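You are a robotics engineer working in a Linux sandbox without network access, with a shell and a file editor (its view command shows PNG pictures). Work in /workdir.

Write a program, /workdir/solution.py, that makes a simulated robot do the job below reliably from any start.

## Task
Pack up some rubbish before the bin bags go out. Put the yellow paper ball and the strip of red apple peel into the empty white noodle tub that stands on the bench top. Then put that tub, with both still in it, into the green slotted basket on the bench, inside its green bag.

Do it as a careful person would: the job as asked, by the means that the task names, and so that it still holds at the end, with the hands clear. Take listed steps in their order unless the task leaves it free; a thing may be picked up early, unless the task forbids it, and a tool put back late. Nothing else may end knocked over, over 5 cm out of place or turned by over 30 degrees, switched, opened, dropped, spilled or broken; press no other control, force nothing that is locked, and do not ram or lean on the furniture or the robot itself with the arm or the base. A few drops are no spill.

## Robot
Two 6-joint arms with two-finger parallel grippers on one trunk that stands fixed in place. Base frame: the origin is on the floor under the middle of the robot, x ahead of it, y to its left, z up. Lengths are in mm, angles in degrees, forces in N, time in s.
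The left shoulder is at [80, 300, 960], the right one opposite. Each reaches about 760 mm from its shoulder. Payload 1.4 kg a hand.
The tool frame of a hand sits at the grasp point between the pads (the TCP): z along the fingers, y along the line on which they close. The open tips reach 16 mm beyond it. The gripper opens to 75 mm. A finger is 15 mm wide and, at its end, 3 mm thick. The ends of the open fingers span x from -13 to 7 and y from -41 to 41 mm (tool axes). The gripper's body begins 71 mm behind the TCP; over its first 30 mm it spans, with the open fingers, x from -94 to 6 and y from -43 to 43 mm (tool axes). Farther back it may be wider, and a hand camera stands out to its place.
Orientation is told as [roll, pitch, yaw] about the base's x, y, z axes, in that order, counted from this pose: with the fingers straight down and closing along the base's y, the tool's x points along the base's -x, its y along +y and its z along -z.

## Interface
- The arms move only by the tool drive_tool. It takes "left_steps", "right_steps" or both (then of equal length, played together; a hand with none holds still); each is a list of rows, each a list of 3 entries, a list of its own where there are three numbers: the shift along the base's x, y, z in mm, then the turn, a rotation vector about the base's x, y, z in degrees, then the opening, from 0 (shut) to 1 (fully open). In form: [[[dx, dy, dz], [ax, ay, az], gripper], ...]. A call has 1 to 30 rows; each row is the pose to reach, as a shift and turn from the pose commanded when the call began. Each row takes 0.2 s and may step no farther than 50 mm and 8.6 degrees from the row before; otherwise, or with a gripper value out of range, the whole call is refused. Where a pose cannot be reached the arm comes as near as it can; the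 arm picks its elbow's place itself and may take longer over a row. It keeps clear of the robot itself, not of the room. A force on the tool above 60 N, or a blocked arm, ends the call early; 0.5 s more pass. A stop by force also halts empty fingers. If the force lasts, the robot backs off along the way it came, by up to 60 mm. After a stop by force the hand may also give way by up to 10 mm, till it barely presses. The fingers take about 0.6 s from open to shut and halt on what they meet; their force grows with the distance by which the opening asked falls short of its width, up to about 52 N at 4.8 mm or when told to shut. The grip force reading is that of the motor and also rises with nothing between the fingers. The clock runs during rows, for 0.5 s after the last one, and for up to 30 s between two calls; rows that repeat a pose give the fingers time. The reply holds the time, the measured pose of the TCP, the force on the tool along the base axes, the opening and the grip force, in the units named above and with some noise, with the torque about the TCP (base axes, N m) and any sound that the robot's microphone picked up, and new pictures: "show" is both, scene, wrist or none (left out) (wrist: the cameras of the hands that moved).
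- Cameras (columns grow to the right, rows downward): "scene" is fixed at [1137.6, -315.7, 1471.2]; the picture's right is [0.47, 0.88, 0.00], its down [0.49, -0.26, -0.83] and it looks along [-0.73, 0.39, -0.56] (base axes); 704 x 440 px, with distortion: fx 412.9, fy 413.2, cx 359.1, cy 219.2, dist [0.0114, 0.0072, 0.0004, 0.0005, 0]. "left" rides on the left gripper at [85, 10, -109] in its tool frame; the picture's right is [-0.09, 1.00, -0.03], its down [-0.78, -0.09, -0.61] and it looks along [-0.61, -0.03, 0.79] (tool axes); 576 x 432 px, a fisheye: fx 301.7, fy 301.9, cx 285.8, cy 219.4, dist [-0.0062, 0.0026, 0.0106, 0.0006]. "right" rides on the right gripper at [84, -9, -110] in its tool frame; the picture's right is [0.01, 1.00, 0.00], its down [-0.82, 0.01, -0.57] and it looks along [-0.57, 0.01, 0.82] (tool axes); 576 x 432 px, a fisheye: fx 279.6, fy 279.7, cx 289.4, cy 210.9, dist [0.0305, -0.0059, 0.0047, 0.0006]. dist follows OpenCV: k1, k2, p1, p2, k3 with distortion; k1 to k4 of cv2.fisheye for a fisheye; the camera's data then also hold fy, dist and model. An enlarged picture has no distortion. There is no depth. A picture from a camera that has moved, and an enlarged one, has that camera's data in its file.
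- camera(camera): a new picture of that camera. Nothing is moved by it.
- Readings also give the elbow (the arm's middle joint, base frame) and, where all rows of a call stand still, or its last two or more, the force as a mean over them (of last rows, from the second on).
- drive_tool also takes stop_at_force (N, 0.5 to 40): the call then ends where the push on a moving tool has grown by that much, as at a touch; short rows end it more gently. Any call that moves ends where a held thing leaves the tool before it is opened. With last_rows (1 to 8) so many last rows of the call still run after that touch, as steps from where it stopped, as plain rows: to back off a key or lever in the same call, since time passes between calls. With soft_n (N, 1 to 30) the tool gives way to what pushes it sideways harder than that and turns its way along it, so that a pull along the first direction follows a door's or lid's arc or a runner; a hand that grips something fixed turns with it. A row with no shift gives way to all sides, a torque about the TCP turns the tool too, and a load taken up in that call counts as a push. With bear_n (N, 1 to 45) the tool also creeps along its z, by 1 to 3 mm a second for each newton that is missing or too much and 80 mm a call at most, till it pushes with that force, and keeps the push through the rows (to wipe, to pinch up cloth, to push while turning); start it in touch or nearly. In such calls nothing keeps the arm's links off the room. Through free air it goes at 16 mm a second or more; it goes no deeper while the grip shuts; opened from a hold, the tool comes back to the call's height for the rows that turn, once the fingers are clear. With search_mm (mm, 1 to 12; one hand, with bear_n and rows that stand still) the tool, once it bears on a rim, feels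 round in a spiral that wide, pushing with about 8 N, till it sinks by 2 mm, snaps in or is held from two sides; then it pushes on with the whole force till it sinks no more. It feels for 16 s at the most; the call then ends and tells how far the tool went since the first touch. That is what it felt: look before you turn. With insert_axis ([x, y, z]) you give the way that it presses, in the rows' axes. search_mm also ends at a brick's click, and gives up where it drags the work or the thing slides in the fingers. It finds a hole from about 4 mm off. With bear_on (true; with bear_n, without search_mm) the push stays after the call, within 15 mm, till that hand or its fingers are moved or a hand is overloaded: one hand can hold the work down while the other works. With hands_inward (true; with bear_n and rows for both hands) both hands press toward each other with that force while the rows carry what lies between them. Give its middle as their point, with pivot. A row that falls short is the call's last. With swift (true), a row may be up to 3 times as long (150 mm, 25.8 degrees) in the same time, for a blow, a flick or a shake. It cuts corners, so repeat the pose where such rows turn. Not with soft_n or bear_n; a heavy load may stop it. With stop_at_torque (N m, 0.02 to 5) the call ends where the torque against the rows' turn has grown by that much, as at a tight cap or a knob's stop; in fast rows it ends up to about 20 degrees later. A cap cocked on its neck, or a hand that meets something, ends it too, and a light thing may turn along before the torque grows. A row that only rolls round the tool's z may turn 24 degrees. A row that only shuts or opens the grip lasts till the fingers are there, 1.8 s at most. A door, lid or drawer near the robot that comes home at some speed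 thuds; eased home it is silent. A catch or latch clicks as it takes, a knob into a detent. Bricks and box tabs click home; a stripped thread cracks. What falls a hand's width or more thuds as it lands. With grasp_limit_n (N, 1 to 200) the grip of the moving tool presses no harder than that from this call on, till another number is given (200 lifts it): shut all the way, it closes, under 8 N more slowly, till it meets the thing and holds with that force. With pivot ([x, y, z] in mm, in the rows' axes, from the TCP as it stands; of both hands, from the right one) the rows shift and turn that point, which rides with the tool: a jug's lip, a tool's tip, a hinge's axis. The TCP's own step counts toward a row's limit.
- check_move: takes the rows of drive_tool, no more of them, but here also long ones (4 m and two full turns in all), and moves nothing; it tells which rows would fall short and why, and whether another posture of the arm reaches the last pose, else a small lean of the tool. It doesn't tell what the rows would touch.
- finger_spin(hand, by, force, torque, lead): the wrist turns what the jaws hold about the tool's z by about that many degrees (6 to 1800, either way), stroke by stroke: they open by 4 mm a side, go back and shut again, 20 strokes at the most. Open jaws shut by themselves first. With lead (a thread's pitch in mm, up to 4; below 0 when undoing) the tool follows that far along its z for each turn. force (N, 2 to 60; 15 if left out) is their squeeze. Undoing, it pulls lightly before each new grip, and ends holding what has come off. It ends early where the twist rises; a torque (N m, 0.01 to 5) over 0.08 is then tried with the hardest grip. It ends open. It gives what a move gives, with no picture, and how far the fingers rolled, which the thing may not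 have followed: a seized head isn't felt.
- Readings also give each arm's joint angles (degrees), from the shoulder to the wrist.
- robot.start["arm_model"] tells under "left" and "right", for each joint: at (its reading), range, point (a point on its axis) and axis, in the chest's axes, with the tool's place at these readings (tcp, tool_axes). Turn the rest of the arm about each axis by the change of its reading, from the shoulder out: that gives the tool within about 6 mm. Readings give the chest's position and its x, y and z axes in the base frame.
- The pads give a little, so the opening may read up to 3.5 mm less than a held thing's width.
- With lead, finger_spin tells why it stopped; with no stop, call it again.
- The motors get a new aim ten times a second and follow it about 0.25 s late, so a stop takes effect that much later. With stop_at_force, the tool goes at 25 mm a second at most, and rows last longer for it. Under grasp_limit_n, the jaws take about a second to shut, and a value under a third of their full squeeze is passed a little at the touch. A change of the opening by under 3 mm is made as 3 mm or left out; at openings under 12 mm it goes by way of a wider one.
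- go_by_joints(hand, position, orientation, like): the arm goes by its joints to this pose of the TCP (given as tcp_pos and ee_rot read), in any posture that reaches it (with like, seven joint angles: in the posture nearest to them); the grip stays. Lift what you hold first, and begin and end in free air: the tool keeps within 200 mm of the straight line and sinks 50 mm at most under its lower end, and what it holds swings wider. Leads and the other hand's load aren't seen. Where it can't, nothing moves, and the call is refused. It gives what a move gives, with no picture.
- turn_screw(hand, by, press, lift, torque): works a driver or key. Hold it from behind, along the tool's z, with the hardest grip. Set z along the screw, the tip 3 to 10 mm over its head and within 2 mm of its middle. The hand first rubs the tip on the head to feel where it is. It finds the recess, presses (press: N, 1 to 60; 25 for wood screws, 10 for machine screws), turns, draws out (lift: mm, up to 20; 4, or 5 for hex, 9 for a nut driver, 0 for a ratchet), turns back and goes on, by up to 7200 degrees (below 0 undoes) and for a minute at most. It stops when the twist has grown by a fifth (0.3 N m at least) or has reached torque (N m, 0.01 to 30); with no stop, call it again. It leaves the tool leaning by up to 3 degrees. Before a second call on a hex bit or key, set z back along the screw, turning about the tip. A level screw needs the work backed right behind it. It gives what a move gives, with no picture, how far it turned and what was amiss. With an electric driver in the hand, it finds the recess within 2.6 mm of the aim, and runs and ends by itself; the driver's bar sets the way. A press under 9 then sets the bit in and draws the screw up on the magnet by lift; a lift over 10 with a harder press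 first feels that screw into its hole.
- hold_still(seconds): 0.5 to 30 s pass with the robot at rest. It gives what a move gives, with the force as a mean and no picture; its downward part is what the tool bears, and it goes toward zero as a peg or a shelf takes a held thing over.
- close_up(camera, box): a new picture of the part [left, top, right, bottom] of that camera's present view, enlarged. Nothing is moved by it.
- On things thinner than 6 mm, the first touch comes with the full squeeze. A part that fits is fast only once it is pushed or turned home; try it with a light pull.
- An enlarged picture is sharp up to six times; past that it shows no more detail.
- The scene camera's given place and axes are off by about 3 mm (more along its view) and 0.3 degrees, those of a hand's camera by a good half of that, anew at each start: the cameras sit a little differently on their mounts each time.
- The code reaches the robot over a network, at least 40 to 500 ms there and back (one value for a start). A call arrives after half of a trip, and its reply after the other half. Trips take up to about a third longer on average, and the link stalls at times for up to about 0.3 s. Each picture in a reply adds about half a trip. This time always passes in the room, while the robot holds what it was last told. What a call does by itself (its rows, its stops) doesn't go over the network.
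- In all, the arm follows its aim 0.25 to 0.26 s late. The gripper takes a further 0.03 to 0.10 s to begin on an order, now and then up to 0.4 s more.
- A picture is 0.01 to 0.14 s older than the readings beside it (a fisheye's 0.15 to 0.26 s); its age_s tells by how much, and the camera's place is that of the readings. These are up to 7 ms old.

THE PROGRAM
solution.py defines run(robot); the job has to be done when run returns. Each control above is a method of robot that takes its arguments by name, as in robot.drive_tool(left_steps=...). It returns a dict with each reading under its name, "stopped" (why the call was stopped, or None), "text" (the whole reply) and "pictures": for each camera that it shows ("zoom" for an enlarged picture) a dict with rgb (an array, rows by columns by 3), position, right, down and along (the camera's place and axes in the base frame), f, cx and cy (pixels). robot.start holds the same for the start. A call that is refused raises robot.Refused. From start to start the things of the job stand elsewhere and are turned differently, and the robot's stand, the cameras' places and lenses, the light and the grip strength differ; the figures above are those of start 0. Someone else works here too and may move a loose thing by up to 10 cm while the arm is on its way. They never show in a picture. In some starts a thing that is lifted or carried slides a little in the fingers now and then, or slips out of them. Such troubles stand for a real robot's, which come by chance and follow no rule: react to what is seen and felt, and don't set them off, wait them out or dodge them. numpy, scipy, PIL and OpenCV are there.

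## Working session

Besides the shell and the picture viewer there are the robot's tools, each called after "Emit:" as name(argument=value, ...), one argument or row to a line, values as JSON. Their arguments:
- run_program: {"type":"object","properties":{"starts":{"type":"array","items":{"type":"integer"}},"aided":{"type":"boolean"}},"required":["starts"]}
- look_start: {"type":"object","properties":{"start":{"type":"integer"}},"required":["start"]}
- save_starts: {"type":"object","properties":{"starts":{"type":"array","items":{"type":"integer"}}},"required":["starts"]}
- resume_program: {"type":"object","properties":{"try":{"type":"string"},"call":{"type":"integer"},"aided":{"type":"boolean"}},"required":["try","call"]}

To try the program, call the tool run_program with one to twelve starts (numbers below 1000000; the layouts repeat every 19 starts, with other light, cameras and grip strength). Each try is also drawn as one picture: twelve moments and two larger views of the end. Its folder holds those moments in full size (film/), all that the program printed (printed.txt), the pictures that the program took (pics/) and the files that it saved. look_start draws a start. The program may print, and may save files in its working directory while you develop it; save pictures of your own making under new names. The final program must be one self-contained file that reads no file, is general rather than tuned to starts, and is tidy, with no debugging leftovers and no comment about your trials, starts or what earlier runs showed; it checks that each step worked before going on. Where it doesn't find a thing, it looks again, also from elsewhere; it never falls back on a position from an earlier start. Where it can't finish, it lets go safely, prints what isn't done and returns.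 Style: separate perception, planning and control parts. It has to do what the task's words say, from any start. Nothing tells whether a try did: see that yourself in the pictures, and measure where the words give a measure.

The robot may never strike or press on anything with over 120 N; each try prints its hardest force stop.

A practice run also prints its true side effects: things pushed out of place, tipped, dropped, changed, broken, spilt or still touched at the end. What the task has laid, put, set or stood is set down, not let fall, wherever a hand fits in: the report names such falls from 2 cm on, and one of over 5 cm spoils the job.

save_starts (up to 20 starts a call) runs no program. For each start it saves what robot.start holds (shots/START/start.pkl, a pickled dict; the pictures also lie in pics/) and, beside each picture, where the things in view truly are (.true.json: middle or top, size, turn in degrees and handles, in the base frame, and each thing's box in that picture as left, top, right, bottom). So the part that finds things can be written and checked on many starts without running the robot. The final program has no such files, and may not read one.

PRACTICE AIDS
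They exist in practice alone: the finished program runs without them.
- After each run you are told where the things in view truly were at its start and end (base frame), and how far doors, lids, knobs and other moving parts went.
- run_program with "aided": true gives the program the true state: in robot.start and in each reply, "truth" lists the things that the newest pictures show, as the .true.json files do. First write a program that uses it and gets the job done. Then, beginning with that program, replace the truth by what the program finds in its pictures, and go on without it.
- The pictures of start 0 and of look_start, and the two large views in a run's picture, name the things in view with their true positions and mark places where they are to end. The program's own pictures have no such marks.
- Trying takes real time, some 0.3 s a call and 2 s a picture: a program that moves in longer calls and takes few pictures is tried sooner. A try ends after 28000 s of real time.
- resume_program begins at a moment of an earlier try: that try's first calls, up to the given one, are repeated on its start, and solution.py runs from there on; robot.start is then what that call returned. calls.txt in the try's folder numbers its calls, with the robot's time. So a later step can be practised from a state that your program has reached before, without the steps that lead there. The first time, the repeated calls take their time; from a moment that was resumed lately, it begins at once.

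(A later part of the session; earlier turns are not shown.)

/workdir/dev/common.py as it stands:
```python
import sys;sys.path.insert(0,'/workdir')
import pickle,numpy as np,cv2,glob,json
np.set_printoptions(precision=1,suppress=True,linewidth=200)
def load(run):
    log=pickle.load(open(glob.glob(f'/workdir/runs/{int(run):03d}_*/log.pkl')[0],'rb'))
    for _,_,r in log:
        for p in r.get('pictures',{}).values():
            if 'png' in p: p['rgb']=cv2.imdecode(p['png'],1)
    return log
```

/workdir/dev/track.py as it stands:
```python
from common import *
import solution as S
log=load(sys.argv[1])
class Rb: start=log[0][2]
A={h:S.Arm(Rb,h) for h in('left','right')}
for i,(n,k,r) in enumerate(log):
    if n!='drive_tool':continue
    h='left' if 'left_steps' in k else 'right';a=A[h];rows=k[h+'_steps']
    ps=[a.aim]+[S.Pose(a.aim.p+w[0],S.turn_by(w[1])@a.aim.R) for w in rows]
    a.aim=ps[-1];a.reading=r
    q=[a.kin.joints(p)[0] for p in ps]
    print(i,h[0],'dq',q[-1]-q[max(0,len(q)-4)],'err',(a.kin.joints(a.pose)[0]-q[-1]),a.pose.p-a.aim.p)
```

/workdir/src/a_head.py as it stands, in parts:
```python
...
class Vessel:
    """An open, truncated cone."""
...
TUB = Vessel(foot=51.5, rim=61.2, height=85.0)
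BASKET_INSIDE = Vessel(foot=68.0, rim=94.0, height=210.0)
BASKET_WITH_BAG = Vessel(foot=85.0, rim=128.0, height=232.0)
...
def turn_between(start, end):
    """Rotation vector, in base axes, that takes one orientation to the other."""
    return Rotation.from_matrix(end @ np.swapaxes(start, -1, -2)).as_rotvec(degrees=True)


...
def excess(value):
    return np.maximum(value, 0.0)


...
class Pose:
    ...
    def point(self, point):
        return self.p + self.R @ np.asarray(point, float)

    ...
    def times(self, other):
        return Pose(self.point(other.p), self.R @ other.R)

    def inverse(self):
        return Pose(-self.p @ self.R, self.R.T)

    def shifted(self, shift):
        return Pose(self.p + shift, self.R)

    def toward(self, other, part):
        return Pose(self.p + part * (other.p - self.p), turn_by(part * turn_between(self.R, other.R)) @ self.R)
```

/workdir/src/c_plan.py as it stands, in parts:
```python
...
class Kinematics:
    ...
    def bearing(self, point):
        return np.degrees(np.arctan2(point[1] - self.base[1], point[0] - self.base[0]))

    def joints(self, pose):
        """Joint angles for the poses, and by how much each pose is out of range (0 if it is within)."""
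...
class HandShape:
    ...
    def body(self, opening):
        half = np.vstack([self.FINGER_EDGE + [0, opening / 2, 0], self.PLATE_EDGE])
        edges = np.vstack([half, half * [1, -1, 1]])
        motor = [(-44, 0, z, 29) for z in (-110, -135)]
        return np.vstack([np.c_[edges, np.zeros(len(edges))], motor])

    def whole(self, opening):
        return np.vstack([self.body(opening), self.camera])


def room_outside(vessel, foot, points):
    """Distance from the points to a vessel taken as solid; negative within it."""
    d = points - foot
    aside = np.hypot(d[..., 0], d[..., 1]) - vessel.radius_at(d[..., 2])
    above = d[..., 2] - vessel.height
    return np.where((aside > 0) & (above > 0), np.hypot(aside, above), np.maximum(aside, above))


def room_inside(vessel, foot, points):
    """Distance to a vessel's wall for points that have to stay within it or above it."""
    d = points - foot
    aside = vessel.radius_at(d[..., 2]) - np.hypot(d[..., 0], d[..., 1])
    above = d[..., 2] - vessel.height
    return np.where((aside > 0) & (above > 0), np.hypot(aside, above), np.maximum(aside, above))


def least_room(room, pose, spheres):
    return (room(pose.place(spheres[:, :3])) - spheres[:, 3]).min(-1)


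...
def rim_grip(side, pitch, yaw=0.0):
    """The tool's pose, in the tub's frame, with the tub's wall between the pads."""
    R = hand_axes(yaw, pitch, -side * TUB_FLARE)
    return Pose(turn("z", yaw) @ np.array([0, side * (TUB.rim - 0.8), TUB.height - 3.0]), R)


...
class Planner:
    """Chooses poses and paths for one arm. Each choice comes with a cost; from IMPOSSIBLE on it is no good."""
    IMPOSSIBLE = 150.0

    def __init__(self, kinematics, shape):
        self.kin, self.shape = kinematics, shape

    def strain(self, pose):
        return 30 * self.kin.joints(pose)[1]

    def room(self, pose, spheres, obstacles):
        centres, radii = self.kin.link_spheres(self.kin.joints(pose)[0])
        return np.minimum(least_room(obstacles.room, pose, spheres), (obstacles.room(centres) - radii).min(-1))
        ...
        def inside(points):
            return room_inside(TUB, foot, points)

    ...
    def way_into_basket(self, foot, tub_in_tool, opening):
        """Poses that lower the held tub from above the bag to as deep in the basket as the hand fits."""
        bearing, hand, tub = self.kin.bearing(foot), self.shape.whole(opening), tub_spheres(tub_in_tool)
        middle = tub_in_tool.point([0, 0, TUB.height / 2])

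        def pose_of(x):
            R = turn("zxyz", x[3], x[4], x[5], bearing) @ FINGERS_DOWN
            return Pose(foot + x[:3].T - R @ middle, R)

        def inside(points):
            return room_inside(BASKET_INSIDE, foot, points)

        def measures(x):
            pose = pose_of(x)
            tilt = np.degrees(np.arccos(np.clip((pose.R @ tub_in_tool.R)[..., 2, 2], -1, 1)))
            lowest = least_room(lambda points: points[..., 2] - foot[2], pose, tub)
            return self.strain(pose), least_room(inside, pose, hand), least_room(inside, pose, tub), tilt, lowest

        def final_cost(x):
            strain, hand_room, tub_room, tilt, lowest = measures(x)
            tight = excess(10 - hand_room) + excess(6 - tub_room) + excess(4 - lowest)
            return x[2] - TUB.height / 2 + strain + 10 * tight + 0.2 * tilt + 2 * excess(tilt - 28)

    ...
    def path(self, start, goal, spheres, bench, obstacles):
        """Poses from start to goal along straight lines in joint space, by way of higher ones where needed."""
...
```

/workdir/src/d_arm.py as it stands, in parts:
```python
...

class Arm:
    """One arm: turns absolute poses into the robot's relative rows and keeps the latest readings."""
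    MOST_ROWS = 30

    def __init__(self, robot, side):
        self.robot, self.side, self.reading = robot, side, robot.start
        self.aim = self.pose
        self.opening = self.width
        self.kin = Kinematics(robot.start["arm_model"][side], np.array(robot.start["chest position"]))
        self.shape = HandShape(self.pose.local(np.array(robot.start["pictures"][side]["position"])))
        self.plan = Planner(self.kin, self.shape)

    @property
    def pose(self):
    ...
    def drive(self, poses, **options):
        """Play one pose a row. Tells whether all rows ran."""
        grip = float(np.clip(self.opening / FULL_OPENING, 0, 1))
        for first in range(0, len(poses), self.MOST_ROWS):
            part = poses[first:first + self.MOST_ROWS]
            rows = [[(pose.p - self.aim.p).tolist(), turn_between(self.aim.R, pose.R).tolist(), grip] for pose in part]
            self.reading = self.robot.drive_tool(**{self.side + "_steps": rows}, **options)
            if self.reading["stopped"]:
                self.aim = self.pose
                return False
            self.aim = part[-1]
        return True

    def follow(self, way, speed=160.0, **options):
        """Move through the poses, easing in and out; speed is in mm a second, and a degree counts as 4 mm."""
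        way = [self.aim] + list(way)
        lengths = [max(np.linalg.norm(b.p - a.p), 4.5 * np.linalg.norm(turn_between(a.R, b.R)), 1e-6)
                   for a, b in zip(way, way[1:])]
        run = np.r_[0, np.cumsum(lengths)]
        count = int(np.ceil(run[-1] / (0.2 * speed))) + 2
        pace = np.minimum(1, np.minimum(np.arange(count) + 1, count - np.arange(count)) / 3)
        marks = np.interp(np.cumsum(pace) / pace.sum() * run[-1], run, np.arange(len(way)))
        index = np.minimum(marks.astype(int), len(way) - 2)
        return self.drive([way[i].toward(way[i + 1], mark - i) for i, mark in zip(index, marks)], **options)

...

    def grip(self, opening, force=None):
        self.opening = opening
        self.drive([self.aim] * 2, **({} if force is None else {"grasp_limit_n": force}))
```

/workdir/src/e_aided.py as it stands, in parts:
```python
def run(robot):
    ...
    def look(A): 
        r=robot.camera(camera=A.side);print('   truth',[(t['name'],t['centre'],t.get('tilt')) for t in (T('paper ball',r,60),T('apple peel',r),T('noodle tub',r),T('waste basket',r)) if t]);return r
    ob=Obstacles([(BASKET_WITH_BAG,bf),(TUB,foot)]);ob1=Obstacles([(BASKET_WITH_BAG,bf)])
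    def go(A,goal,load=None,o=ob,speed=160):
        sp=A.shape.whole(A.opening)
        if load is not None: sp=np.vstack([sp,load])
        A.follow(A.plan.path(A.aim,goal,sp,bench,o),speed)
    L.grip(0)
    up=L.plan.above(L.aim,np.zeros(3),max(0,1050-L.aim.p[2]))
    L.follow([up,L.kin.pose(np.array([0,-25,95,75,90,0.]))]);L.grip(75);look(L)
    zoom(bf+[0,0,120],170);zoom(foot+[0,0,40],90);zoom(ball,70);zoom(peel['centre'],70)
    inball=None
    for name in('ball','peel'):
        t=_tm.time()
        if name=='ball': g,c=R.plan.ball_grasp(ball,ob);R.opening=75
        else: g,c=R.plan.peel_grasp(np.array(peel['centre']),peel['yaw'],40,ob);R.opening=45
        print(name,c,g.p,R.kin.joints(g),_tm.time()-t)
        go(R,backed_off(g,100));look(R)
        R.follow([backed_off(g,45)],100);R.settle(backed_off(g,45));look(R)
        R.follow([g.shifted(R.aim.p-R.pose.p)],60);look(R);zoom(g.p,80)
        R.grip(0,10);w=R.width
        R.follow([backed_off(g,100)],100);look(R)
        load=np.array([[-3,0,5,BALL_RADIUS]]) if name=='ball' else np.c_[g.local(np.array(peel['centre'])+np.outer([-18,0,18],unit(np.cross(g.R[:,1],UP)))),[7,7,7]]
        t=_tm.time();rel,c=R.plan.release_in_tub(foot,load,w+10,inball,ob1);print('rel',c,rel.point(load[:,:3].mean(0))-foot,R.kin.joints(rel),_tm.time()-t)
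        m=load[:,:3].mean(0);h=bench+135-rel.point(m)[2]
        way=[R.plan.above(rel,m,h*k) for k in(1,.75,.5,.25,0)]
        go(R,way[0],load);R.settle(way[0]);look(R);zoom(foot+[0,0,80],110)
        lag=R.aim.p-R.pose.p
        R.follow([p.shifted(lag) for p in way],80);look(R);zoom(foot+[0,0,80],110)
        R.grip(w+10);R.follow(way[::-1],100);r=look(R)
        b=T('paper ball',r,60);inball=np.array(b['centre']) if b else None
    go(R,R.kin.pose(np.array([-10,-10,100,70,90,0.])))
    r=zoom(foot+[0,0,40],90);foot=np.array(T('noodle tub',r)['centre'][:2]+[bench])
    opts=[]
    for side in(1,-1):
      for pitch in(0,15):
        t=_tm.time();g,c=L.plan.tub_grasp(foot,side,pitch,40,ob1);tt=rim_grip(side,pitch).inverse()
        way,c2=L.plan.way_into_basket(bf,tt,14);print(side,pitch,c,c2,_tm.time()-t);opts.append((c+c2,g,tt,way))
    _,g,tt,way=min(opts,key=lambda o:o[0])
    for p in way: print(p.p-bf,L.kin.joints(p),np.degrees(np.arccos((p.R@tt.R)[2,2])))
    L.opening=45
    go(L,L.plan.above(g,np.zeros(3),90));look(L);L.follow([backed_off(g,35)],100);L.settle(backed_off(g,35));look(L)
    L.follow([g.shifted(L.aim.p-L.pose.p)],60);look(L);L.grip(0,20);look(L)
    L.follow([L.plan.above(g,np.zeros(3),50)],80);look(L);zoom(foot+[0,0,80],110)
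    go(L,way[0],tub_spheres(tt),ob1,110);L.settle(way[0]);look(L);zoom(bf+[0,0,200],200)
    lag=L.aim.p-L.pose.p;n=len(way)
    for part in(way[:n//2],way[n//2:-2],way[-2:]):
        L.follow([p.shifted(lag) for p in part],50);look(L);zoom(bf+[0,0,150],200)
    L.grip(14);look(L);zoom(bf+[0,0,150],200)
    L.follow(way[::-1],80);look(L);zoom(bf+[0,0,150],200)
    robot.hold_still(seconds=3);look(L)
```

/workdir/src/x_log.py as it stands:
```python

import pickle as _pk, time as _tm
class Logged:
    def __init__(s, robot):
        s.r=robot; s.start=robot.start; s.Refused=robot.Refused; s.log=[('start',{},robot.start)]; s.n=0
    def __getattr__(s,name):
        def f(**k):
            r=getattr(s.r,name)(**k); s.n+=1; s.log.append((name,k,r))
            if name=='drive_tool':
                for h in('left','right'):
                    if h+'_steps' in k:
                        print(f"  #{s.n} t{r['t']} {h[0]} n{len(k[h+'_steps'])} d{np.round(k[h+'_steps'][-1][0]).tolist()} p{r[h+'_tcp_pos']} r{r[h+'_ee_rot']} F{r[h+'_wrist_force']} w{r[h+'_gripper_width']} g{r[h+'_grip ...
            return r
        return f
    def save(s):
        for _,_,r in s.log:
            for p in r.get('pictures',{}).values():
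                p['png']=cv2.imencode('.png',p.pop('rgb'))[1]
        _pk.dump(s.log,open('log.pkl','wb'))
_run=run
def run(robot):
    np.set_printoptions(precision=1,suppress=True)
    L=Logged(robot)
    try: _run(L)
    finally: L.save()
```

View /workdir/view/a.png

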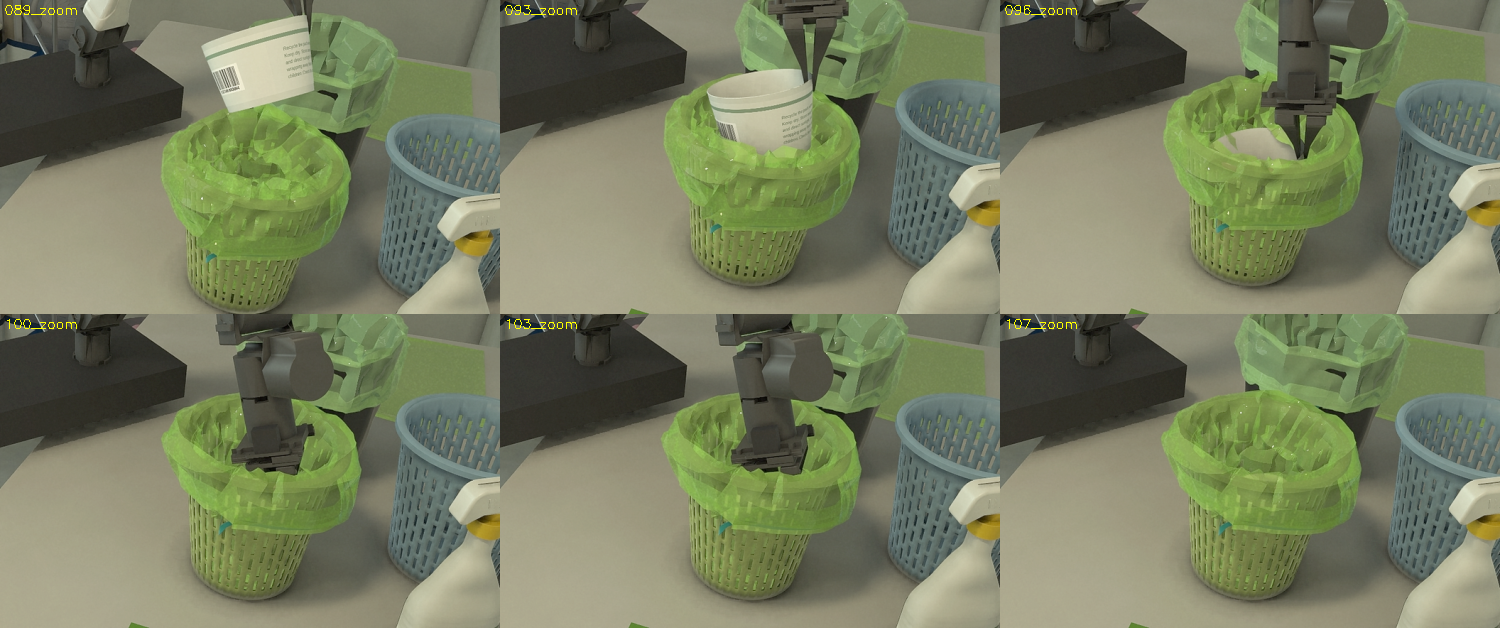

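```bash
cd /workdir && python3 - <<'E'
s=open('src/c_plan.py').read()
s=s.replace("2 * excess(tilt - 28)","4 * excess(tilt - self.MOST_TUB_LEAN)").replace("    IMPOSSIBLE = 150.0\n","    IMPOSSIBLE = 150.0\n    MOST_TUB_LEAN = 14.0\n")
open('src/c_plan.py','w').write(s)
s=open('src/d_arm.py').read()
a=s.index("    def follow");b=s.index("    def grip")
s=s[:a]+'''    def follow(self, way, speed=160.0, learn=True, **options):
        """Move through the poses. Each soft joint is aimed ahead by as much as it has been seen to trail."""
        before = self.kin.joints(self.pose)[0]
        lead, rows = self.kin.joints(self.aim)[0] - before, []
        for pose in paced([self.pose] + list(way), speed):
            q = self.kin.joints(pose)[0]
            step, before = q - before, q
            lead = lead + (np.where(step > 0, self.trail[0], self.trail[1]) - lead) * np.minimum(0.7, abs(step) / 0.3)
            rows.append(self.kin.pose(q + lead))
        arrived = self.drive(rows, **options)
        if arrived and learn:
            seen = np.clip(before + lead - self.kin.joints(self.pose)[0], -2, 2)
            for trail, moved in zip(self.trail, (step > 0.25, step < -0.25)):
                trail[moved] += 0.3 * (seen - trail)[moved]
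        return arrived

'''+s[b:]
s=s.replace("        self.plan = Planner(self.kin, self.shape)\n","        self.plan = Planner(self.kin, self.shape)\n        self.trail = np.outer([1, -1], [0.25, 0.7, 0.6, 0.45, 0.3, 0.3])\n")
s=s.replace('''        for first in range(0, len(poses)''','''        poses = within_row_limits(self.aim, poses)
        for first in range(0, len(poses)''')
s=s.replace('''class Arm:''','''def separation(a, b):
    """Distance between two poses, where a degree of turn counts as 5.5 mm."""
    return max(np.linalg.norm(b.p - a.p), 5.5 * np.linalg.norm(turn_between(a.R, b.R)), 1e-6)


def paced(way, speed):
    """One pose for each row along the way, easing in and out; speed is in mm a second."""
    run = np.r_[0, np.cumsum([separation(a, b) for a, b in zip(way, way[1:])])]
    count = int(np.ceil(run[-1] / (0.2 * speed))) + 2
    pace = np.minimum(1, np.minimum(np.arange(count) + 1, count - np.arange(count)) / 3)
    marks = np.interp(np.cumsum(pace) / pace.sum() * run[-1], run, np.arange(len(way)))
    index = np.minimum(marks.astype(int), len(way) - 2)
    return [way[i].toward(way[i + 1], mark - i) for i, mark in zip(index, marks)]


def within_row_limits(start, poses):
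    rows = []
    for a, b in zip([start] + poses, poses):
        count = int(np.ceil(separation(a, b) / 46))
        rows += [a.toward(b, (i + 1) / count) for i in range(count)]
    return rows


class Arm:''')
open('src/d_arm.py','w').write(s)
import re
s=open('src/e_aided.py').read()
s=re.sub(r";[LR]\.settle\((backed_off\(g,\d+\)|way\[0\])\)","",s)
s=s.replace("g.shifted(R.aim.p-R.pose.p)","g").replace("g.shifted(L.aim.p-L.pose.p)","g").replace("p.shifted(lag)","p").replace("A.plan.path(A.aim","A.plan.path(A.pose")
s=s.replace("    for p in way: print(p.p-bf","    for p in way[::5]+way[-1:]: print(p.p-bf")
s=s.replace("robot.hold_still(seconds=3);look(L)","L.follow([L.kin.pose(np.array([0,-25,95,75,90,0.]))]);look(L);robot.camera(camera='scene')")
s=s.replace("L.grip(75);look(L)","L.grip(75);look(L);robot.camera(camera='scene')")
open('src/e_aided.py','w').write(s)
s=open('src/x_log.py').read()
s=s.replace("    try: _run(L)\n    finally: L.save()","    import contextlib\n    with open('out.txt','w') as f, contextlib.redirect_stdout(f):\n        try: _run(L)\n        finally: L.save()")
open('src/x_log.py','w').write(s)
E
cat src/a_head.py src/c_plan.py src/d_arm.py src/e_aided.py src/x_log.py > solution.py
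cat > dev/t2.py <<'E'
from common import *
import solution as S
class Rb: start=pickle.load(open('shots/0/start.pkl','rb'))
A=S.Arm(Rb,'left')
for dist in(380,480,550):
  for lean in(3,10,16,22,28):
    A.plan.MOST_TUB_LEAN=lean;o=[]
    for side,pitch in((1,-15),(1,0),(1,15),(-1,0),(-1,15)):
        bf=np.array([60+dist,300,760.]);tt=S.rim_grip(side,pitch).inverse();way,c=A.plan.way_into_basket(bf,tt,14)
        t=way[-1].times(tt);tl=lambda p:np.degrees(np.arccos((p.R@tt.R)[2,2]))
        o.append(f"fall{t.point([0,0,42])[2]-806:3.0f} t{tl(way[-1]):2.0f} tmax{tl(way[0]):2.0f} q6{A.kin.joints(way[-1])[0][5]:4.0f}")
    print(dist,lean,' | '.join(o))
E
python3 dev/t2.py
```

```text
380 3 fall103 t 3 tmax29 q6  89 | fall 86 t 3 tmax15 q6 -40 | fall 69 t 3 tmax13 q6  12 | fall 86 t 3 tmax11 q6  75 | fall 69 t 3 tmax11 q6  -6
380 10 fall 90 t10 tmax33 q6  75 | fall 70 t10 tmax12 q6 -75 | fall 52 t10 tmax12 q6   2 | fall 70 t10 tmax18 q6  30 | fall 52 t10 tmax19 q6 -31
380 16 fall 78 t16 tmax13 q6 -72 | fall 55 t16 tmax12 q6 -59 | fall 43 t16 tmax 8 q6 -73 | fall 55 t16 tmax19 q6  30 | fall 44 t16 tmax12 q6  88
380 22 fall 65 t22 tmax21 q6 -56 | fall 40 t22 tmax17 q6 -37 | fall 36 t22 tmax 7 q6 -67 | fall 41 t22 tmax29 q6  -8 | fall 38 t22 tmax20 q6 -39
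380 28 fall 52 t28 tmax36 q6 -10 | fall 31 t28 tmax32 q6  26 | fall 32 t28 tmax 6 q6 -30 | fall 35 t28 tmax35 q6 -50 | fall 36 t27 tmax21 q6 -32
480 3 fall103 t 3 tmax14 q6 -74 | fall 86 t 3 tmax18 q6 -44 | fall 69 t 3 tmax12 q6 -74 | fall 86 t 3 tmax14 q6  71 | fall 69 t 3 tmax12 q6  34
480 10 fall 90 t10 tmax10 q6 -93 | fall 70 t10 tmax17 q6 -59 | fall 52 t10 tmax16 q6 -10 | fall 70 t10 tmax16 q6  65 | fall 52 t10 tmax18 q6   1
480 16 fall 78 t16 tmax 7 q6-106 | fall 55 t16 tmax40 q6  32 | fall 43 t16 tmax16 q6  -8 | fall 55 t16 tmax25 q6  24 | fall 44 t16 tmax17 q6   3
480 22 fall 69 t22 tmax23 q6 -56 | fall 40 t22 tmax41 q6  36 | fall 36 t22 tmax10 q6 -34 | fall 41 t22 tmax44 q6 -84 | fall 38 t22 tmax11 q6  33
480 28 fall 52 t28 tmax45 q6  11 | fall 31 t28 tmax37 q6 100 | fall 32 t28 tmax40 q6  71 | fall 35 t28 tmax41 q6 -87 | fall 36 t27 tmax25 q6 -18
550 3 fall103 t 3 tmax11 q6-104 | fall 90 t 3 tmax17 q6-103 | fall 72 t 3 tmax18 q6 -64 | fall 90 t 3 tmax17 q6 102 | fall 72 t 3 tmax18 q6  59
550 10 fall 96 t10 tmax13 q6-108 | fall 83 t10 tmax17 q6 -81 | fall 66 t10 tmax20 q6 -31 | fall 83 t10 tmax17 q6  82 | fall 66 t10 tmax20 q6  36
550 16 fall 27 t36 tmax42 q6  89 | fall 29 t30 tmax51 q6  84 | fall 62 t16 tmax24 q6  -8 | fall 76 t15 tmax21 q6  66 | fall 66 t11 tmax21 q6  28
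550 22 fall 27 t36 tmax42 q6  91 | fall 29 t30 tmax52 q6  81 | fall 56 t22 tmax32 q6  17 | fall 69 t22 tmax29 q6  33 | fall 62 t21 tmax31 q6 -11
550 28 fall 27 t36 tmax44 q6  89 | fall 29 t30 tmax52 q6  82 | fall 32 t29 tmax51 q6  85 | fall 34 t30 tmax50 q6 -89 | fall 38 t29 tmax52 q6 -80
```

```bash
cd /workdir && python3 - <<'E'
s=open('src/c_plan.py').read()
s=s.replace("bearing, hand, tub = self.kin.bearing(foot), self.shape.whole(opening)","bearing, hand, tub = self.kin.bearing(foot), self.shape.body(opening)")
s=s.replace('''            return room_inside(BASKET_INSIDE, foot, points)
''','''            return room_inside(BASKET_INSIDE, foot, points)

        def off_wall(points):
            return np.maximum(inside(points), room_outside(BASKET, foot, points))
''')
s=s.replace("            return self.strain(pose), least_room(inside, pose, hand), least","            hand_room = np.minimum(least_room(inside, pose, hand), least_room(off_wall, pose, self.shape.camera))\n            return self.strain(pose), hand_room, least")
open('src/c_plan.py','w').write(s)
s=open('src/a_head.py').read()
s=s.replace("BASKET_INSIDE =","BASKET = Vessel(foot=72.0, rim=103.5, height=210.0)\nBASKET_INSIDE =")
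open('src/a_head.py','w').write(s)
E
cat src/a_head.py src/c_plan.py src/d_arm.py src/e_aided.py src/x_log.py > solution.py
sed -i 's/((1,-15),(1,0),(1,15),(-1,0),(-1,15))/((1,12),(1,20),(1,28),(1,36),(-1,25))/;s/(3,10,16,22,28)/(5,10,16,22)/' dev/t2.py; python3 dev/t2.py
```

```text
380 5 fall 66 t 5 tmax12 q6  -1 | fall 61 t 5 tmax13 q6 -99 | fall 65 t 5 tmax 2 q6  -3 | fall 76 t 5 tmax 3 q6  15 | fall 64 t 5 tmax 9 q6 -29
380 10 fall 54 t10 tmax 7 q6 -75 | fall 49 t10 tmax 8 q6   5 | fall 53 t10 tmax 4 q6 -71 | fall 60 t10 tmax 2 q6 -69 | fall 50 t10 tmax11 q6 -31
380 16 fall 33 t17 tmax 8 q6 -31 | fall 30 t16 tmax 2 q6 -53 | fall 33 t16 tmax 4 q6 -21 | fall 41 t16 tmax 3 q6 -54 | fall 33 t16 tmax19 q6 -51
380 22 fall 24 t22 tmax28 q6  60 | fall 24 t22 tmax13 q6  25 | fall 27 t22 tmax 4 q6   0 | fall 33 t22 tmax 9 q6 -81 | fall 30 t20 tmax22 q6 -61
480 5 fall 66 t 5 tmax15 q6-105 | fall 61 t 5 tmax 8 q6 -30 | fall 65 t 5 tmax 4 q6 -45 | fall 76 t 5 tmax 2 q6   1 | fall 64 t 5 tmax 6 q6  20
480 10 fall 53 t10 tmax20 q6  -7 | fall 49 t10 tmax19 q6  18 | fall 53 t10 tmax 3 q6 -51 | fall 60 t10 tmax 3 q6  -6 | fall 40 t12 tmax14 q6 -14
480 16 fall 35 t16 tmax28 q6  22 | fall 30 t16 tmax13 q6  -8 | fall 33 t16 tmax 6 q6  -3 | fall 41 t16 tmax 4 q6  -2 | fall 33 t16 tmax15 q6 -11
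480 22 fall 23 t22 tmax33 q6  43 | fall 24 t22 tmax16 q6   7 | fall 27 t22 tmax 2 q6 -34 | fall 33 t22 tmax 1 q6 -47 | fall 29 t20 tmax 3 q6  40
550 5 fall 34 t18 tmax28 q6  -8 | fall 62 t 5 tmax16 q6 -49 | fall 65 t 5 tmax12 q6 -58 | fall 76 t 5 tmax17 q6  17 | fall 64 t 5 tmax13 q6  53
550 10 fall 33 t18 tmax29 q6  -4 | fall 54 t10 tmax20 q6 -22 | fall 53 t10 tmax13 q6 -30 | fall 60 t10 tmax13 q6  13 | fall 52 t10 tmax16 q6  19
550 16 fall 33 t18 tmax28 q6  -8 | fall 31 t16 tmax25 q6   3 | fall 34 t16 tmax17 q6  -7 | fall 41 t16 tmax16 q6  21 | fall 35 t16 tmax20 q6   5
550 22 fall 25 t22 tmax29 q6   2 | fall 27 t19 tmax28 q6  21 | fall 31 t18 tmax23 q6  21 | fall 36 t19 tmax15 q6  19 | fall 34 t18 tmax22 q6 -11
```

```bash
cd /workdir && sed -i 's/for pitch in(0,15)/for pitch in(19,)/' src/e_aided.py && sed -i 's/MOST_TUB_LEAN = 14.0/MOST_TUB_LEAN = 15.0/; s/+ 0.2 \* tilt + 4/+ 0.02 * abs(x[3]) + 4/' src/c_plan.py && cat src/a_head.py src/c_plan.py src/d_arm.py src/e_aided.py src/x_log.py > solution.py
```

```text
(no output)
```

Emit:
run_program(
  starts=[1,7,9,10,11,13],
  aided=true,
)

```text
start 1: the program ran to its end; ended at 106 s after 81 calls; force stops 0; side effects: none; picture: runs/005_start1/film.png
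truly, at the start (base frame, mm): paper ball middle [624.0, -26.0, 790.0], turned -125.0 degrees; noodle tub middle [447.0, 133.0, 809.0], turned -178.0 degrees; apple peel middle [462.0, -55.0, 772.0], turned -40.0 degrees; waste basket middle [550.0, 353.0, 872.0], turned 42.0 degrees; green basket's bag middle [548.0, 354.0, 905.0]; green basket's bag drawstring middle [550.0, 362.0, 908.0]; black bin's bag middle [372.0, 591.0, 912.0]; black waste bin middle [370.0, 596.0, 886.0], turned 42.0 degrees; black bin's bag drawstring middle [373.0, 594.0, 935.0]; outer folded bag strip middle [698.0, 191.0, 778.0], its own corners [[580.0, 164.0, 767.0], [660.0, 75.0, 767.0], [739.0, 147.0, 767.0], [659.0, 236.0, 767.0]], 37% lying open; bin bag roll middle [713.0, 204.0, 785.0], turned -48.0 degrees; inner folded bag strip middle [713.0, 204.0, 783.0], its own corners [[659.0, 236.0, 767.0], [740.0, 147.0, 767.0], [756.0, 162.0, 767.0], [675.0, 251.0, 767.0]], 15% lying open
truly, at the end (base frame, mm): paper ball middle [533.0, 357.0, 821.0], turned -82.0 degrees; noodle tub middle [552.0, 352.0, 839.0], turned -146.0 degrees; waste basket middle [550.0, 353.0, 872.0], turned 42.0 degrees; green basket's bag drawstring middle [548.0, 359.0, 918.0]; black bin's bag drawstring middle [373.0, 594.0, 935.0]; green basket's bag middle [548.0, 354.0, 891.0]; black bin's bag middle [372.0, 591.0, 912.0]; black waste bin middle [370.0, 596.0, 886.0], turned 42.0 degrees
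truly, parts that move: spray bottle trigger turns from 0 (shut) to 20 (open) degrees: -0 at the start, -0 to -0 on the way, -0 at the end

start 7: the program ran to its end; ended at 107 s after 81 calls; force stops 0; side effects: none; picture: runs/005_start7/film.png
truly, at the start (base frame, mm): paper ball middle [639.0, -25.0, 775.0], turned 34.0 degrees; noodle tub middle [484.0, -17.0, 794.0], turned 58.0 degrees; apple peel middle [598.0, -210.0, 757.0], turned -144.0 degrees; waste basket middle [528.0, 300.0, 857.0], turned 49.0 degrees; black bin's bag middle [322.0, 514.0, 897.0]; black waste bin middle [319.0, 518.0, 871.0], turned 49.0 degrees; green basket's bag middle [526.0, 300.0, 890.0]; black bin's bag drawstring middle [322.0, 517.0, 920.0]; green basket's bag drawstring middle [527.0, 309.0, 893.0]; noodle tub middle [322.0, 510.0, 800.0], turned 90.0 degrees; greasy napkin middle [322.0, 509.0, 792.0], turned 174.0 degrees; waste basket middle [599.0, 568.0, 857.0], turned 49.0 degrees; outer folded bag strip middle [696.0, 158.0, 763.0], its own corners [[581.0, 116.0, 752.0], [673.0, 38.0, 752.0], [742.0, 119.0, 752.0], [651.0, 197.0, 752.0]], 37% lying open; bin bag roll middle [709.0, 173.0, 770.0], turned -41.0 degrees; inner folded bag strip middle [709.0, 173.0, 768.0], its own corners [[651.0, 198.0, 752.0], [743.0, 120.0, 752.0], [757.0, 136.0, 753.0], [665.0, 214.0, 753.0]], 15% lying open
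truly, at the end (base frame, mm): paper ball middle [516.0, 316.0, 806.0], turned -153.0 degrees; noodle tub middle [531.0, 302.0, 818.0], turned 123.0 degrees; apple peel middle [564.0, 311.0, 783.0], turned -85.0 degrees; waste basket middle [528.0, 300.0, 857.0], turned 49.0 degrees; black bin's bag drawstring middle [322.0, 517.0, 920.0]; black bin's bag middle [322.0, 514.0, 897.0]; green basket's bag drawstring middle [531.0, 311.0, 898.0]; black waste bin middle [319.0, 518.0, 871.0], turned 49.0 degrees; green basket's bag middle [527.0, 301.0, 877.0]; noodle tub middle [322.0, 510.0, 800.0], turned 90.0 degrees; greasy napkin middle [322.0, 509.0, 792.0], turned 174.0 degrees
truly, parts that move: spray bottle trigger turns from 0 (shut) to 20 (open) degrees: -0 at the start, -0 to -0 on the way, -0 at the end

start 9: the program ran to its end; ended at 95 s after 82 calls; force stops 0; side effects: none; picture: runs/005_start9/film.png
truly, at the start (base frame, mm): paper ball middle [639.0, -202.0, 790.0], turned -146.0 degrees; noodle tub middle [444.0, 0.0, 809.0], turned 67.0 degrees; apple peel middle [526.0, -125.0, 772.0], turned 153.0 degrees; waste basket middle [501.0, 271.0, 872.0], turned 47.0 degrees; green basket's bag middle [499.0, 272.0, 905.0]; green basket's bag drawstring middle [501.0, 281.0, 905.0]; black bin's bag middle [304.0, 493.0, 912.0]; black waste bin middle [301.0, 498.0, 886.0], turned 47.0 degrees; black bin's bag drawstring middle [305.0, 496.0, 935.0]; noodle tub middle [304.0, 490.0, 815.0], turned 87.0 degrees; outer folded bag strip middle [662.0, 121.0, 778.0], its own corners [[546.0, 85.0, 767.0], [634.0, 3.0, 767.0], [707.0, 81.0, 767.0], [619.0, 163.0, 767.0]], 37% lying open; bin bag roll middle [676.0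, 136.0, 785.0], turned -43.0 degrees; inner folded bag strip middle [676.0, 136.0, 783.0], its own corners [[620.0, 163.0, 767.0], [707.0, 82.0, 767.0], [722.0, 97.0, 767.0], [634.0, 179.0, 767.0]], 15% lying open; waste basket middle [584.0, 535.0, 872.0], turned 47.0 degrees
truly, at the end (base frame, mm): paper ball middle [500.0, 297.0, 823.0], turned -32.0 degrees; noodle tub middle [502.0, 275.0, 834.0], turned 144.0 degrees; apple peel middle [478.0, 253.0, 795.0], turned -29.0 degrees; waste basket middle [499.0, 272.0, 872.0], turned 47.0 degrees; black bin's bag drawstring middle [305.0, 496.0, 935.0]; black bin's bag middle [304.0, 493.0, 912.0]; green basket's bag drawstring middle [503.0, 281.0, 912.0]; black waste bin middle [301.0, 498.0, 886.0], turned 47.0 degrees; green basket's bag middle [498.0, 272.0, 892.0]; noodle tub middle [304.0, 490.0, 815.0], turned 87.0 degrees
truly, parts that move: spray bottle trigger turns from 0 (shut) to 20 (open) degrees: -0 at the start, -0 to -0 on the way, -0 at the end

start 10: the program ran to its end; ended at 104 s after 81 calls; force stops 0; side effects: none; picture: runs/005_start10/film.png
truly, at the start (base frame, mm): paper ball middle [515.0, -164.0, 778.0], turned -72.0 degrees; noodle tub middle [487.0, 6.0, 797.0], turned 137.0 degrees; apple peel middle [500.0, -230.0, 760.0], turned 98.0 degrees; waste basket middle [526.0, 230.0, 860.0], turned 48.0 degrees; black bin's bag middle [326.0, 450.0, 899.0]; black waste bin middle [324.0, 455.0, 874.0], turned 48.0 degrees; black bin's bag drawstring middle [327.0, 453.0, 923.0]; green basket's bag middle [524.0, 230.0, 893.0]; green basket's bag drawstring middle [525.0, 239.0, 895.0]; noodle tub middle [325.0, 448.0, 802.0], turned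 87.0 degrees; greasy napkin middle [325.0, 447.0, 793.0], turned 172.0 degrees; waste basket middle [606.0, 495.0, 860.0], turned 48.0 degrees; outer folded bag strip middle [689.0, 82.0, 766.0], its own corners [[573.0, 44.0, 755.0], [661.0, -37.0, 755.0], [734.0, 42.0, 755.0], [645.0, 123.0, 755.0]], 37% lying open; bin bag roll middle [702.0, 97.0, 773.0], turned -42.0 degrees; inner folded bag strip middle [702.0, 96.0, 771.0], its own corners [[645.0, 124.0, 755.0], [734.0, 43.0, 755.0], [749.0, 58.0, 756.0], [660.0, 139.0, 756.0]], 15% lying open; spray bottle middle [746.0, 336.0, 889.0], turned -173.0 degrees
truly, at the end (base frame, mm): paper ball middle [510.0, 235.0, 803.0], turned 3.0 degrees; noodle tub middle [529.0, 232.0, 818.0], turned 179.0 degrees; apple peel middle [542.0, 232.0, 782.0], turned 93.0 degrees; waste basket middle [528.0, 231.0, 860.0], turned 46.0 degrees; black bin's bag drawstring middle [327.0, 453.0, 923.0]; black bin's bag middle [326.0, 450.0, 899.0]; black waste bin middle [324.0, 455.0, 874.0], turned 48.0 degrees; green basket's bag drawstring middle [525.0, 238.0, 901.0]; green basket's bag middle [524.0, 232.0, 880.0]; noodle tub middle [325.0, 448.0, 802.0], turned 87.0 degrees; greasy napkin middle [325.0, 447.0, 793.0], turned 172.0 degrees
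truly, parts that move: spray bottle trigger turns from 0 (shut) to 20 (open) degrees: -0 at the start, -0 to -0 on the way, -0 at the end

start 11: the program ran to its end; ended at 91 s after 81 calls; force stops 0; side effects: none; picture: runs/005_start11/film.png
truly, at the start (base frame, mm): paper ball middle [670.0, -35.0, 786.0], turned -107.0 degrees; noodle tub middle [497.0, 118.0, 805.0], turned -40.0 degrees; apple peel middle [415.0, 48.0, 768.0], turned -147.0 degrees; waste basket middle [540.0, 350.0, 868.0], turned 42.0 degrees; green basket's bag middle [539.0, 351.0, 901.0]; green basket's bag drawstring middle [541.0, 359.0, 904.0]; black bin's bag middle [365.0, 590.0, 908.0]; black waste bin middle [362.0, 594.0, 882.0], turned 42.0 degrees; black bin's bag drawstring middle [366.0, 593.0, 931.0]; outer folded bag strip middle [688.0, 187.0, 774.0], its own corners [[569.0, 161.0, 763.0], [648.0, 71.0, 763.0], [728.0, 143.0, 763.0], [648.0, 232.0, 763.0]], 37% lying open; bin bag roll middle [703.0, 200.0, 781.0], turned -48.0 degrees; inner folded bag strip middle [702.0, 200.0, 779.0], its own corners [[649.0, 233.0, 763.0], [729.0, 143.0, 763.0], [745.0, 157.0, 763.0], [665.0, 247.0, 763.0]], 15% lying open
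truly, at the end (base frame, mm): noodle tub middle [537.0, 349.0, 838.0], turned -15.0 degrees; waste basket middle [539.0, 351.0, 868.0], turned 42.0 degrees; green basket's bag drawstring middle [536.0, 358.0, 914.0]; green basket's bag middle [536.0, 353.0, 887.0]; black bin's bag drawstring middle [366.0, 593.0, 931.0]; black bin's bag middle [365.0, 590.0, 908.0]; black waste bin middle [362.0, 594.0, 882.0], turned 42.0 degrees
truly, parts that move: spray bottle trigger turns from 0 (shut) to 20 (open) degrees: -0 at the start, -0 to -0 on the way, -0 at the end

start 13: the program ran to its end; ended at 106 s after 82 calls; force stops 0; side effects: none; picture: runs/005_start13/film.png
truly, at the start (base frame, mm): paper ball middle [543.0, 4.0, 792.0], turned -53.0 degrees; noodle tub middle [386.0, 90.0, 810.0], turned 131.0 degrees; apple peel middle [491.0, -142.0, 773.0], turned 52.0 degrees; waste basket middle [426.0, 361.0, 873.0], turned 51.0 degrees; outer folded bag strip middle [597.0, 222.0, 780.0], its own corners [[483.0, 178.0, 768.0], [576.0, 102.0, 768.0], [644.0, 185.0, 768.0], [551.0, 261.0, 768.0]], 37% lying open; bin bag roll middle [610.0, 237.0, 787.0], turned -39.0 degrees; inner folded bag strip middle [609.0, 237.0, 784.0], its own corners [[551.0, 261.0, 768.0], [644.0, 185.0, 768.0], [658.0, 202.0, 769.0], [565.0, 278.0, 769.0]], 15% lying open; green basket's bag middle [424.0, 361.0, 906.0]; green basket's bag drawstring middle [425.0, 370.0, 908.0]; paper ball middle [690.0, 66.0, 790.0], turned -17.0 degrees; sponge middle [688.0, 327.0, 784.0]; orange peel middle [741.0, 172.0, 774.0], turned 40.0 degrees; spray bottle middle [659.0, 491.0, 903.0], turned -139.0 degrees; paper cup middle [823.0, 282.0, 824.0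], turned 71.0 degrees; spray bottle trigger middle [687.0, 515.0, 993.0], turned to -0.0 degrees (shut 0.0, open 20.0); water bottle middle [837.0, 447.0, 874.0], turned 91.0 degrees
truly, at the end (base frame, mm): paper ball middle [435.0, 352.0, 813.0], turned 24.0 degrees; noodle tub middle [425.0, 365.0, 832.0], turned -144.0 degrees; waste basket middle [426.0, 361.0, 873.0], turned 50.0 degrees; green basket's bag drawstring middle [426.0, 373.0, 912.0]; green basket's bag middle [424.0, 361.0, 893.0]; black bin's bag drawstring middle [216.0, 573.0, 937.0]; black bin's bag middle [215.0, 570.0, 913.0]; black waste bin middle [212.0, 574.0, 888.0], turned 51.0 degrees; noodle tub middle [215.0, 567.0, 817.0], turned 91.0 degrees
truly, parts that move: spray bottle trigger turns from 0 (shut) to 20 (open) degrees: -0 at the start, -0 to -0 on the way, -0 at the end
```

```bash
cd /workdir; python3 - <<'E'
s=open('dev/common.py').read()
s=s.replace("def load(run):\n    log=pickle.load(open(glob.glob(f'/workdir/runs/{int(run):03d}_*/log.pkl')[0],'rb'))","def load(run):\n    log=pickle.load(open(glob.glob(f'/workdir/runs/*{run}/log.pkl')[0],'rb'))")
open('dev/common.py','w').write(s)
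E
cat > dev/s1.py <<'E'
from common import *
for d in sorted(glob.glob('runs/005*')):
    log=load(d[5:]);print(d)
    tub=lambda r:min([t for t in r.get('truth',[]) if t['name']=='noodle tub'],key=lambda t:t['centre'][1],default=None)
    b=tub(log[0][2])['foot_top_z'][0]
    print('  ',[(int(t['centre'][2]-b),int(t['foot_top_z'][0]-b),t['tilt']) for n,k,r in log[-20:] if n in('camera',) for t in [tub(r)] if t])
E
python3 dev/s1.py; grep -h "^ball\|^peel\|^rel" runs/005*/out.txt | cut -c1-100; python3 dev/track.py 005_start9 | cut -d']' -f3 | tr '\n' ' '; grep -h -i "sound\|short" runs/005*/out.txt
```

```text
runs/005_start1
   [(328, 260, 19), (212, 161, 9), (120, 57, 14), (80, 18, 15), (76, 14, 15), (73, 10, 16), (73, 10, 16), (73, 10, 16)]
runs/005_start10
   [(328, 266, 18), (218, 166, 7), (126, 69, 12), (82, 27, 12), (72, 21, 8), (64, 15, 5), (64, 15, 5), (64, 15, 5)]
runs/005_start11
   [(325, 263, 16), (215, 161, 8), (127, 68, 16), (84, 22, 16), (80, 18, 17), (76, 15, 17), (76, 15, 17), (76, 15, 17)]
runs/005_start13
   [(295, 250, 2), (210, 156, 8), (120, 58, 15), (78, 18, 15), (69, 13, 13), (64, 7, 13), (64, 7, 13), (64, 7, 13)]
runs/005_start7
   [(303, 253, 6), (211, 161, 6), (128, 72, 13), (83, 26, 13), (76, 19, 11), (67, 12, 10), (67, 12, 10), (67, 12, 10)]
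runs/005_start9
   [(302, 249, 7), (216, 165, 6), (127, 69, 13), (85, 24, 14), (78, 18, 13), (68, 10, 11), (68, 10, 11), (68, 10, 11)]
ball 3.9855248056672536 [619.2 -28.3 792.4] (array([25.9, 71.1, 39.8, 34.2, 90.1,  0. ]), np.float64
rel 2.07218981382462 [13.4 17.3 35.3] (array([48. , 65.5, 46.9, 36.2, 88. , -3.2]), np.float64(0.0))
peel 2.1375618461939556 [459.  -52.5 782.8] (array([30.2, 53.9, 70.2, 52.4, 99.4, 69.6]), np.float64
rel 6.766105744212843 [ 28.2 -18.4  23. ] (array([ 52.9,  68.2,  45.4,  39.6, 119.3,   9. ]), np.flo
ball 1.8780505953327967e-05 [ 511.  -165.2  782.1] (array([16.6, 49.8, 78.5, 36.7, 90. , -0. ]), np.
rel 12.56500399674262 [ 3.   4.1 42.7] (array([ 35.5,  61.2,  52.6,  49.9,  86.7, -10.4]), np.float6
peel 2.6650051528644143 [ 500.5 -233.8  770.8] (array([ 10.4,  49.5,  81.4,  48.6,  80. , -87.3]), n
rel 27.236182882647057 [ 24.8 -27.2  50.8] (array([ 43.6,  50.1,  81.8,  19.4, 135.9,  37.7]), np.fl
ball 8.74801299500689 [664.8 -37.2 787.5] (array([23.5, 73.9, 39.8, 21.7, 90. , -0. ]), np.float64(0
rel 15.464064291762812 [14.7 18.7 45. ] (array([43.3, 67.3, 44.2, 31.9, 91.2, 15.9]), np.float64(0.0
peel 3.4750221756929944 [409.1  43.9 778.9] (array([45.5, 43.6, 94.3, 13. , 95.3,  9.9]), np.float64
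rel 27.539904179803052 [-21.8  28.3  39.5] (array([39. , 67.6, 45.7, 33.6, 60.4, -4.2]), np.float64(
ball 0.6462127714847404 [539.    1.5 795.4] (array([32.1, 66.6, 44.2, 46.2, 89.7, -0. ]), np.float64
rel 13.335636791122338 [ 5.   2.8 43.6] (array([50.4, 54.4, 62.2, 47. , 96.9, 22.4]), np.float64(0.0
peel 0.9520555333244919 [ 488.6 -145.   783.8] (array([ 20.8,  50.9,  75.8,  44.7,  84.9, -30.5]), n
rel 23.99153685268832 [35.4  3.3 44. ] (array([ 56.3,  64. ,  46.2,  67.3, 129.9, 103.2]), np.float6
ball 6.522124677425742 [634.3 -27.7 777.1] (array([24.5, 73.5, 39.9, 28.5, 85.8, -3. ]), np.float64(
rel 7.630896351964974 [ 2.5 11.5 38.3] (array([ 32.4,  58.4,  59.6,  55.5,  69.9, -90.4]), np.float6
peel 1.198218097963642 [ 593.8 -213.   768.1] (array([  9. ,  69. ,  44.7,  50.9,  82.6, -25.7]), np
rel 5.03840166806249 [ 14.5 -30.4  18.5] (array([ 38.9,  55.8,  72. ,  34.7, 119.7,  14.9]), np.floa
ball 1.1831424506244357 [ 634.2 -202.8  793.2] (array([ 9.6, 68.9, 40.9, 44.4, 90. ,  0.1]), np.floa
rel 4.115489449956215 [13.7 12.3 37.2] (array([37.7, 43.2, 87.4, 21.1, 87.9, -3.8]), np.float64(0.0)
peel 1.4240629915984782 [ 522.5 -123.3  782.8] (array([19.7, 61.1, 56.4, 55.5, 97.2, 46. ]), np.floa
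rel 2.2045332271559905 [-25.7  16.6  18.4] (array([ 32.8,  53.6,  71.5,  45.5,  58.2, -35.9]), np.fl
 [ 0.  -0.2  0.   [ 0.4 -1.2  0.6  [ 0.5 -1.   0.8  [-0.2 -1.3  3.5  [-0.2  1.2  2.2  [1.1 0.7 5.2  [2.  1.6 4.8  [ -1.2   1.3 -11.9  [-0.2 -0.7  4.6  [1.1 3.5 7.8  [1.  3.5 7.4  [ -2.3  -0.7 -10.8  [-2.3  3.6  7.7  [-0.3  4.5  8.8  [ 2.   4.2 10.3  [3.9 5.  9.5  [ 0.3 -1.8 -6.3  [ 1.6 -2.9 -5.7  [ 0.2  2.1 16.   [-1.6  3.4 15.4  [-2.4  0.2 -8.5  [1.8 0.6 0.2  [-0.  -0.6  6.6  [-2.9 -1.9 -5.   [1.6 1.3 7.2  [0.4 0.4 3.7  [ -1.3   2.8 -10.4  [-1.5 -1.7  3.3  [-0.8 -0.9  3.3  [-1.4  1.   4.5  [-0.5 -0.8  4.1  [-0.5  0.8 -2.8  [-0.4  1.8 -2.8  [ 1.   0.1 -6.3  [2.2 1.5 1.7 
```

Emit:
save_starts(
  starts=[20,21,22,23,24,25,26,27,28,29,30,31,32,33,34,35,36,37,38,39],
)

```text
shots/20: start.pkl, pics/000_scene.true.json, pics/000_right.true.json, pics/000_left.true.json
shots/21: start.pkl, pics/000_scene.true.json, pics/000_right.true.json, pics/000_left.true.json
shots/22: start.pkl, pics/000_scene.true.json, pics/000_right.true.json, pics/000_left.true.json
shots/23: start.pkl, pics/000_scene.true.json, pics/000_right.true.json, pics/000_left.true.json
shots/24: start.pkl, pics/000_scene.true.json, pics/000_right.true.json, pics/000_left.true.json
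shots/25: start.pkl, pics/000_scene.true.json, pics/000_right.true.json, pics/000_left.true.json
shots/26: start.pkl, pics/000_scene.true.json, pics/000_right.true.json, pics/000_left.true.json
shots/27: start.pkl, pics/000_scene.true.json, pics/000_right.true.json, pics/000_left.true.json
shots/28: start.pkl, pics/000_scene.true.json, pics/000_right.true.json, pics/000_left.true.json
shots/29: start.pkl, pics/000_scene.true.json, pics/000_right.true.json, pics/000_left.true.json
shots/30: start.pkl, pics/000_scene.true.json, pics/000_right.true.json, pics/000_left.true.json
shots/31: start.pkl, pics/000_scene.true.json, pics/000_right.true.json, pics/000_left.true.json
shots/32: start.pkl, pics/000_scene.true.json, pics/000_right.true.json, pics/000_left.true.json
shots/33: start.pkl, pics/000_scene.true.json, pics/000_right.true.json, pics/000_left.true.json
shots/34: start.pkl, pics/000_scene.true.json, pics/000_right.true.json, pics/000_left.true.json
shots/35: start.pkl, pics/000_scene.true.json, pics/000_right.true.json, pics/000_left.true.json
shots/36: start.pkl, pics/000_scene.true.json, pics/000_right.true.json, pics/000_left.true.json
shots/37: start.pkl, pics/000_scene.true.json, pics/000_right.true.json, pics/000_left.true.json
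shots/38: start.pkl, pics/000_scene.true.json, pics/000_right.true.json, pics/000_left.true.json
shots/39: start.pkl, pics/000_scene.true.json, pics/000_right.true.json, pics/000_left.true.json
```

Emit:
save_starts(
  starts=[40,41,42,43,44,45,46,47,48,49,50,51,52,53,54,55,56,57,58,59],
)

```text
shots/40: start.pkl, pics/000_scene.true.json, pics/000_right.true.json, pics/000_left.true.json
shots/41: start.pkl, pics/000_scene.true.json, pics/000_right.true.json, pics/000_left.true.json
shots/42: start.pkl, pics/000_scene.true.json, pics/000_right.true.json, pics/000_left.true.json
shots/43: start.pkl, pics/000_scene.true.json, pics/000_right.true.json, pics/000_left.true.json
shots/44: start.pkl, pics/000_scene.true.json, pics/000_right.true.json, pics/000_left.true.json
shots/45: start.pkl, pics/000_scene.true.json, pics/000_right.true.json, pics/000_left.true.json
shots/46: start.pkl, pics/000_scene.true.json, pics/000_right.true.json, pics/000_left.true.json
shots/47: start.pkl, pics/000_scene.true.json, pics/000_right.true.json, pics/000_left.true.json
shots/48: start.pkl, pics/000_scene.true.json, pics/000_right.true.json, pics/000_left.true.json
shots/49: start.pkl, pics/000_scene.true.json, pics/000_right.true.json, pics/000_left.true.json
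shots/50: start.pkl, pics/000_scene.true.json, pics/000_right.true.json, pics/000_left.true.json
shots/51: start.pkl, pics/000_scene.true.json, pics/000_right.true.json, pics/000_left.true.json
shots/52: start.pkl, pics/000_scene.true.json, pics/000_right.true.json, pics/000_left.true.json
shots/53: start.pkl, pics/000_scene.true.json, pics/000_right.true.json, pics/000_left.true.json
shots/54: start.pkl, pics/000_scene.true.json, pics/000_right.true.json, pics/000_left.true.json
shots/55: start.pkl, pics/000_scene.true.json, pics/000_right.true.json, pics/000_left.true.json
shots/56: start.pkl, pics/000_scene.true.json, pics/000_right.true.json, pics/000_left.true.json
shots/57: start.pkl, pics/000_scene.true.json, pics/000_right.true.json, pics/000_left.true.json
shots/58: start.pkl, pics/000_scene.true.json, pics/000_right.true.json, pics/000_left.true.json
shots/59: start.pkl, pics/000_scene.true.json, pics/000_right.true.json, pics/000_left.true.json
```

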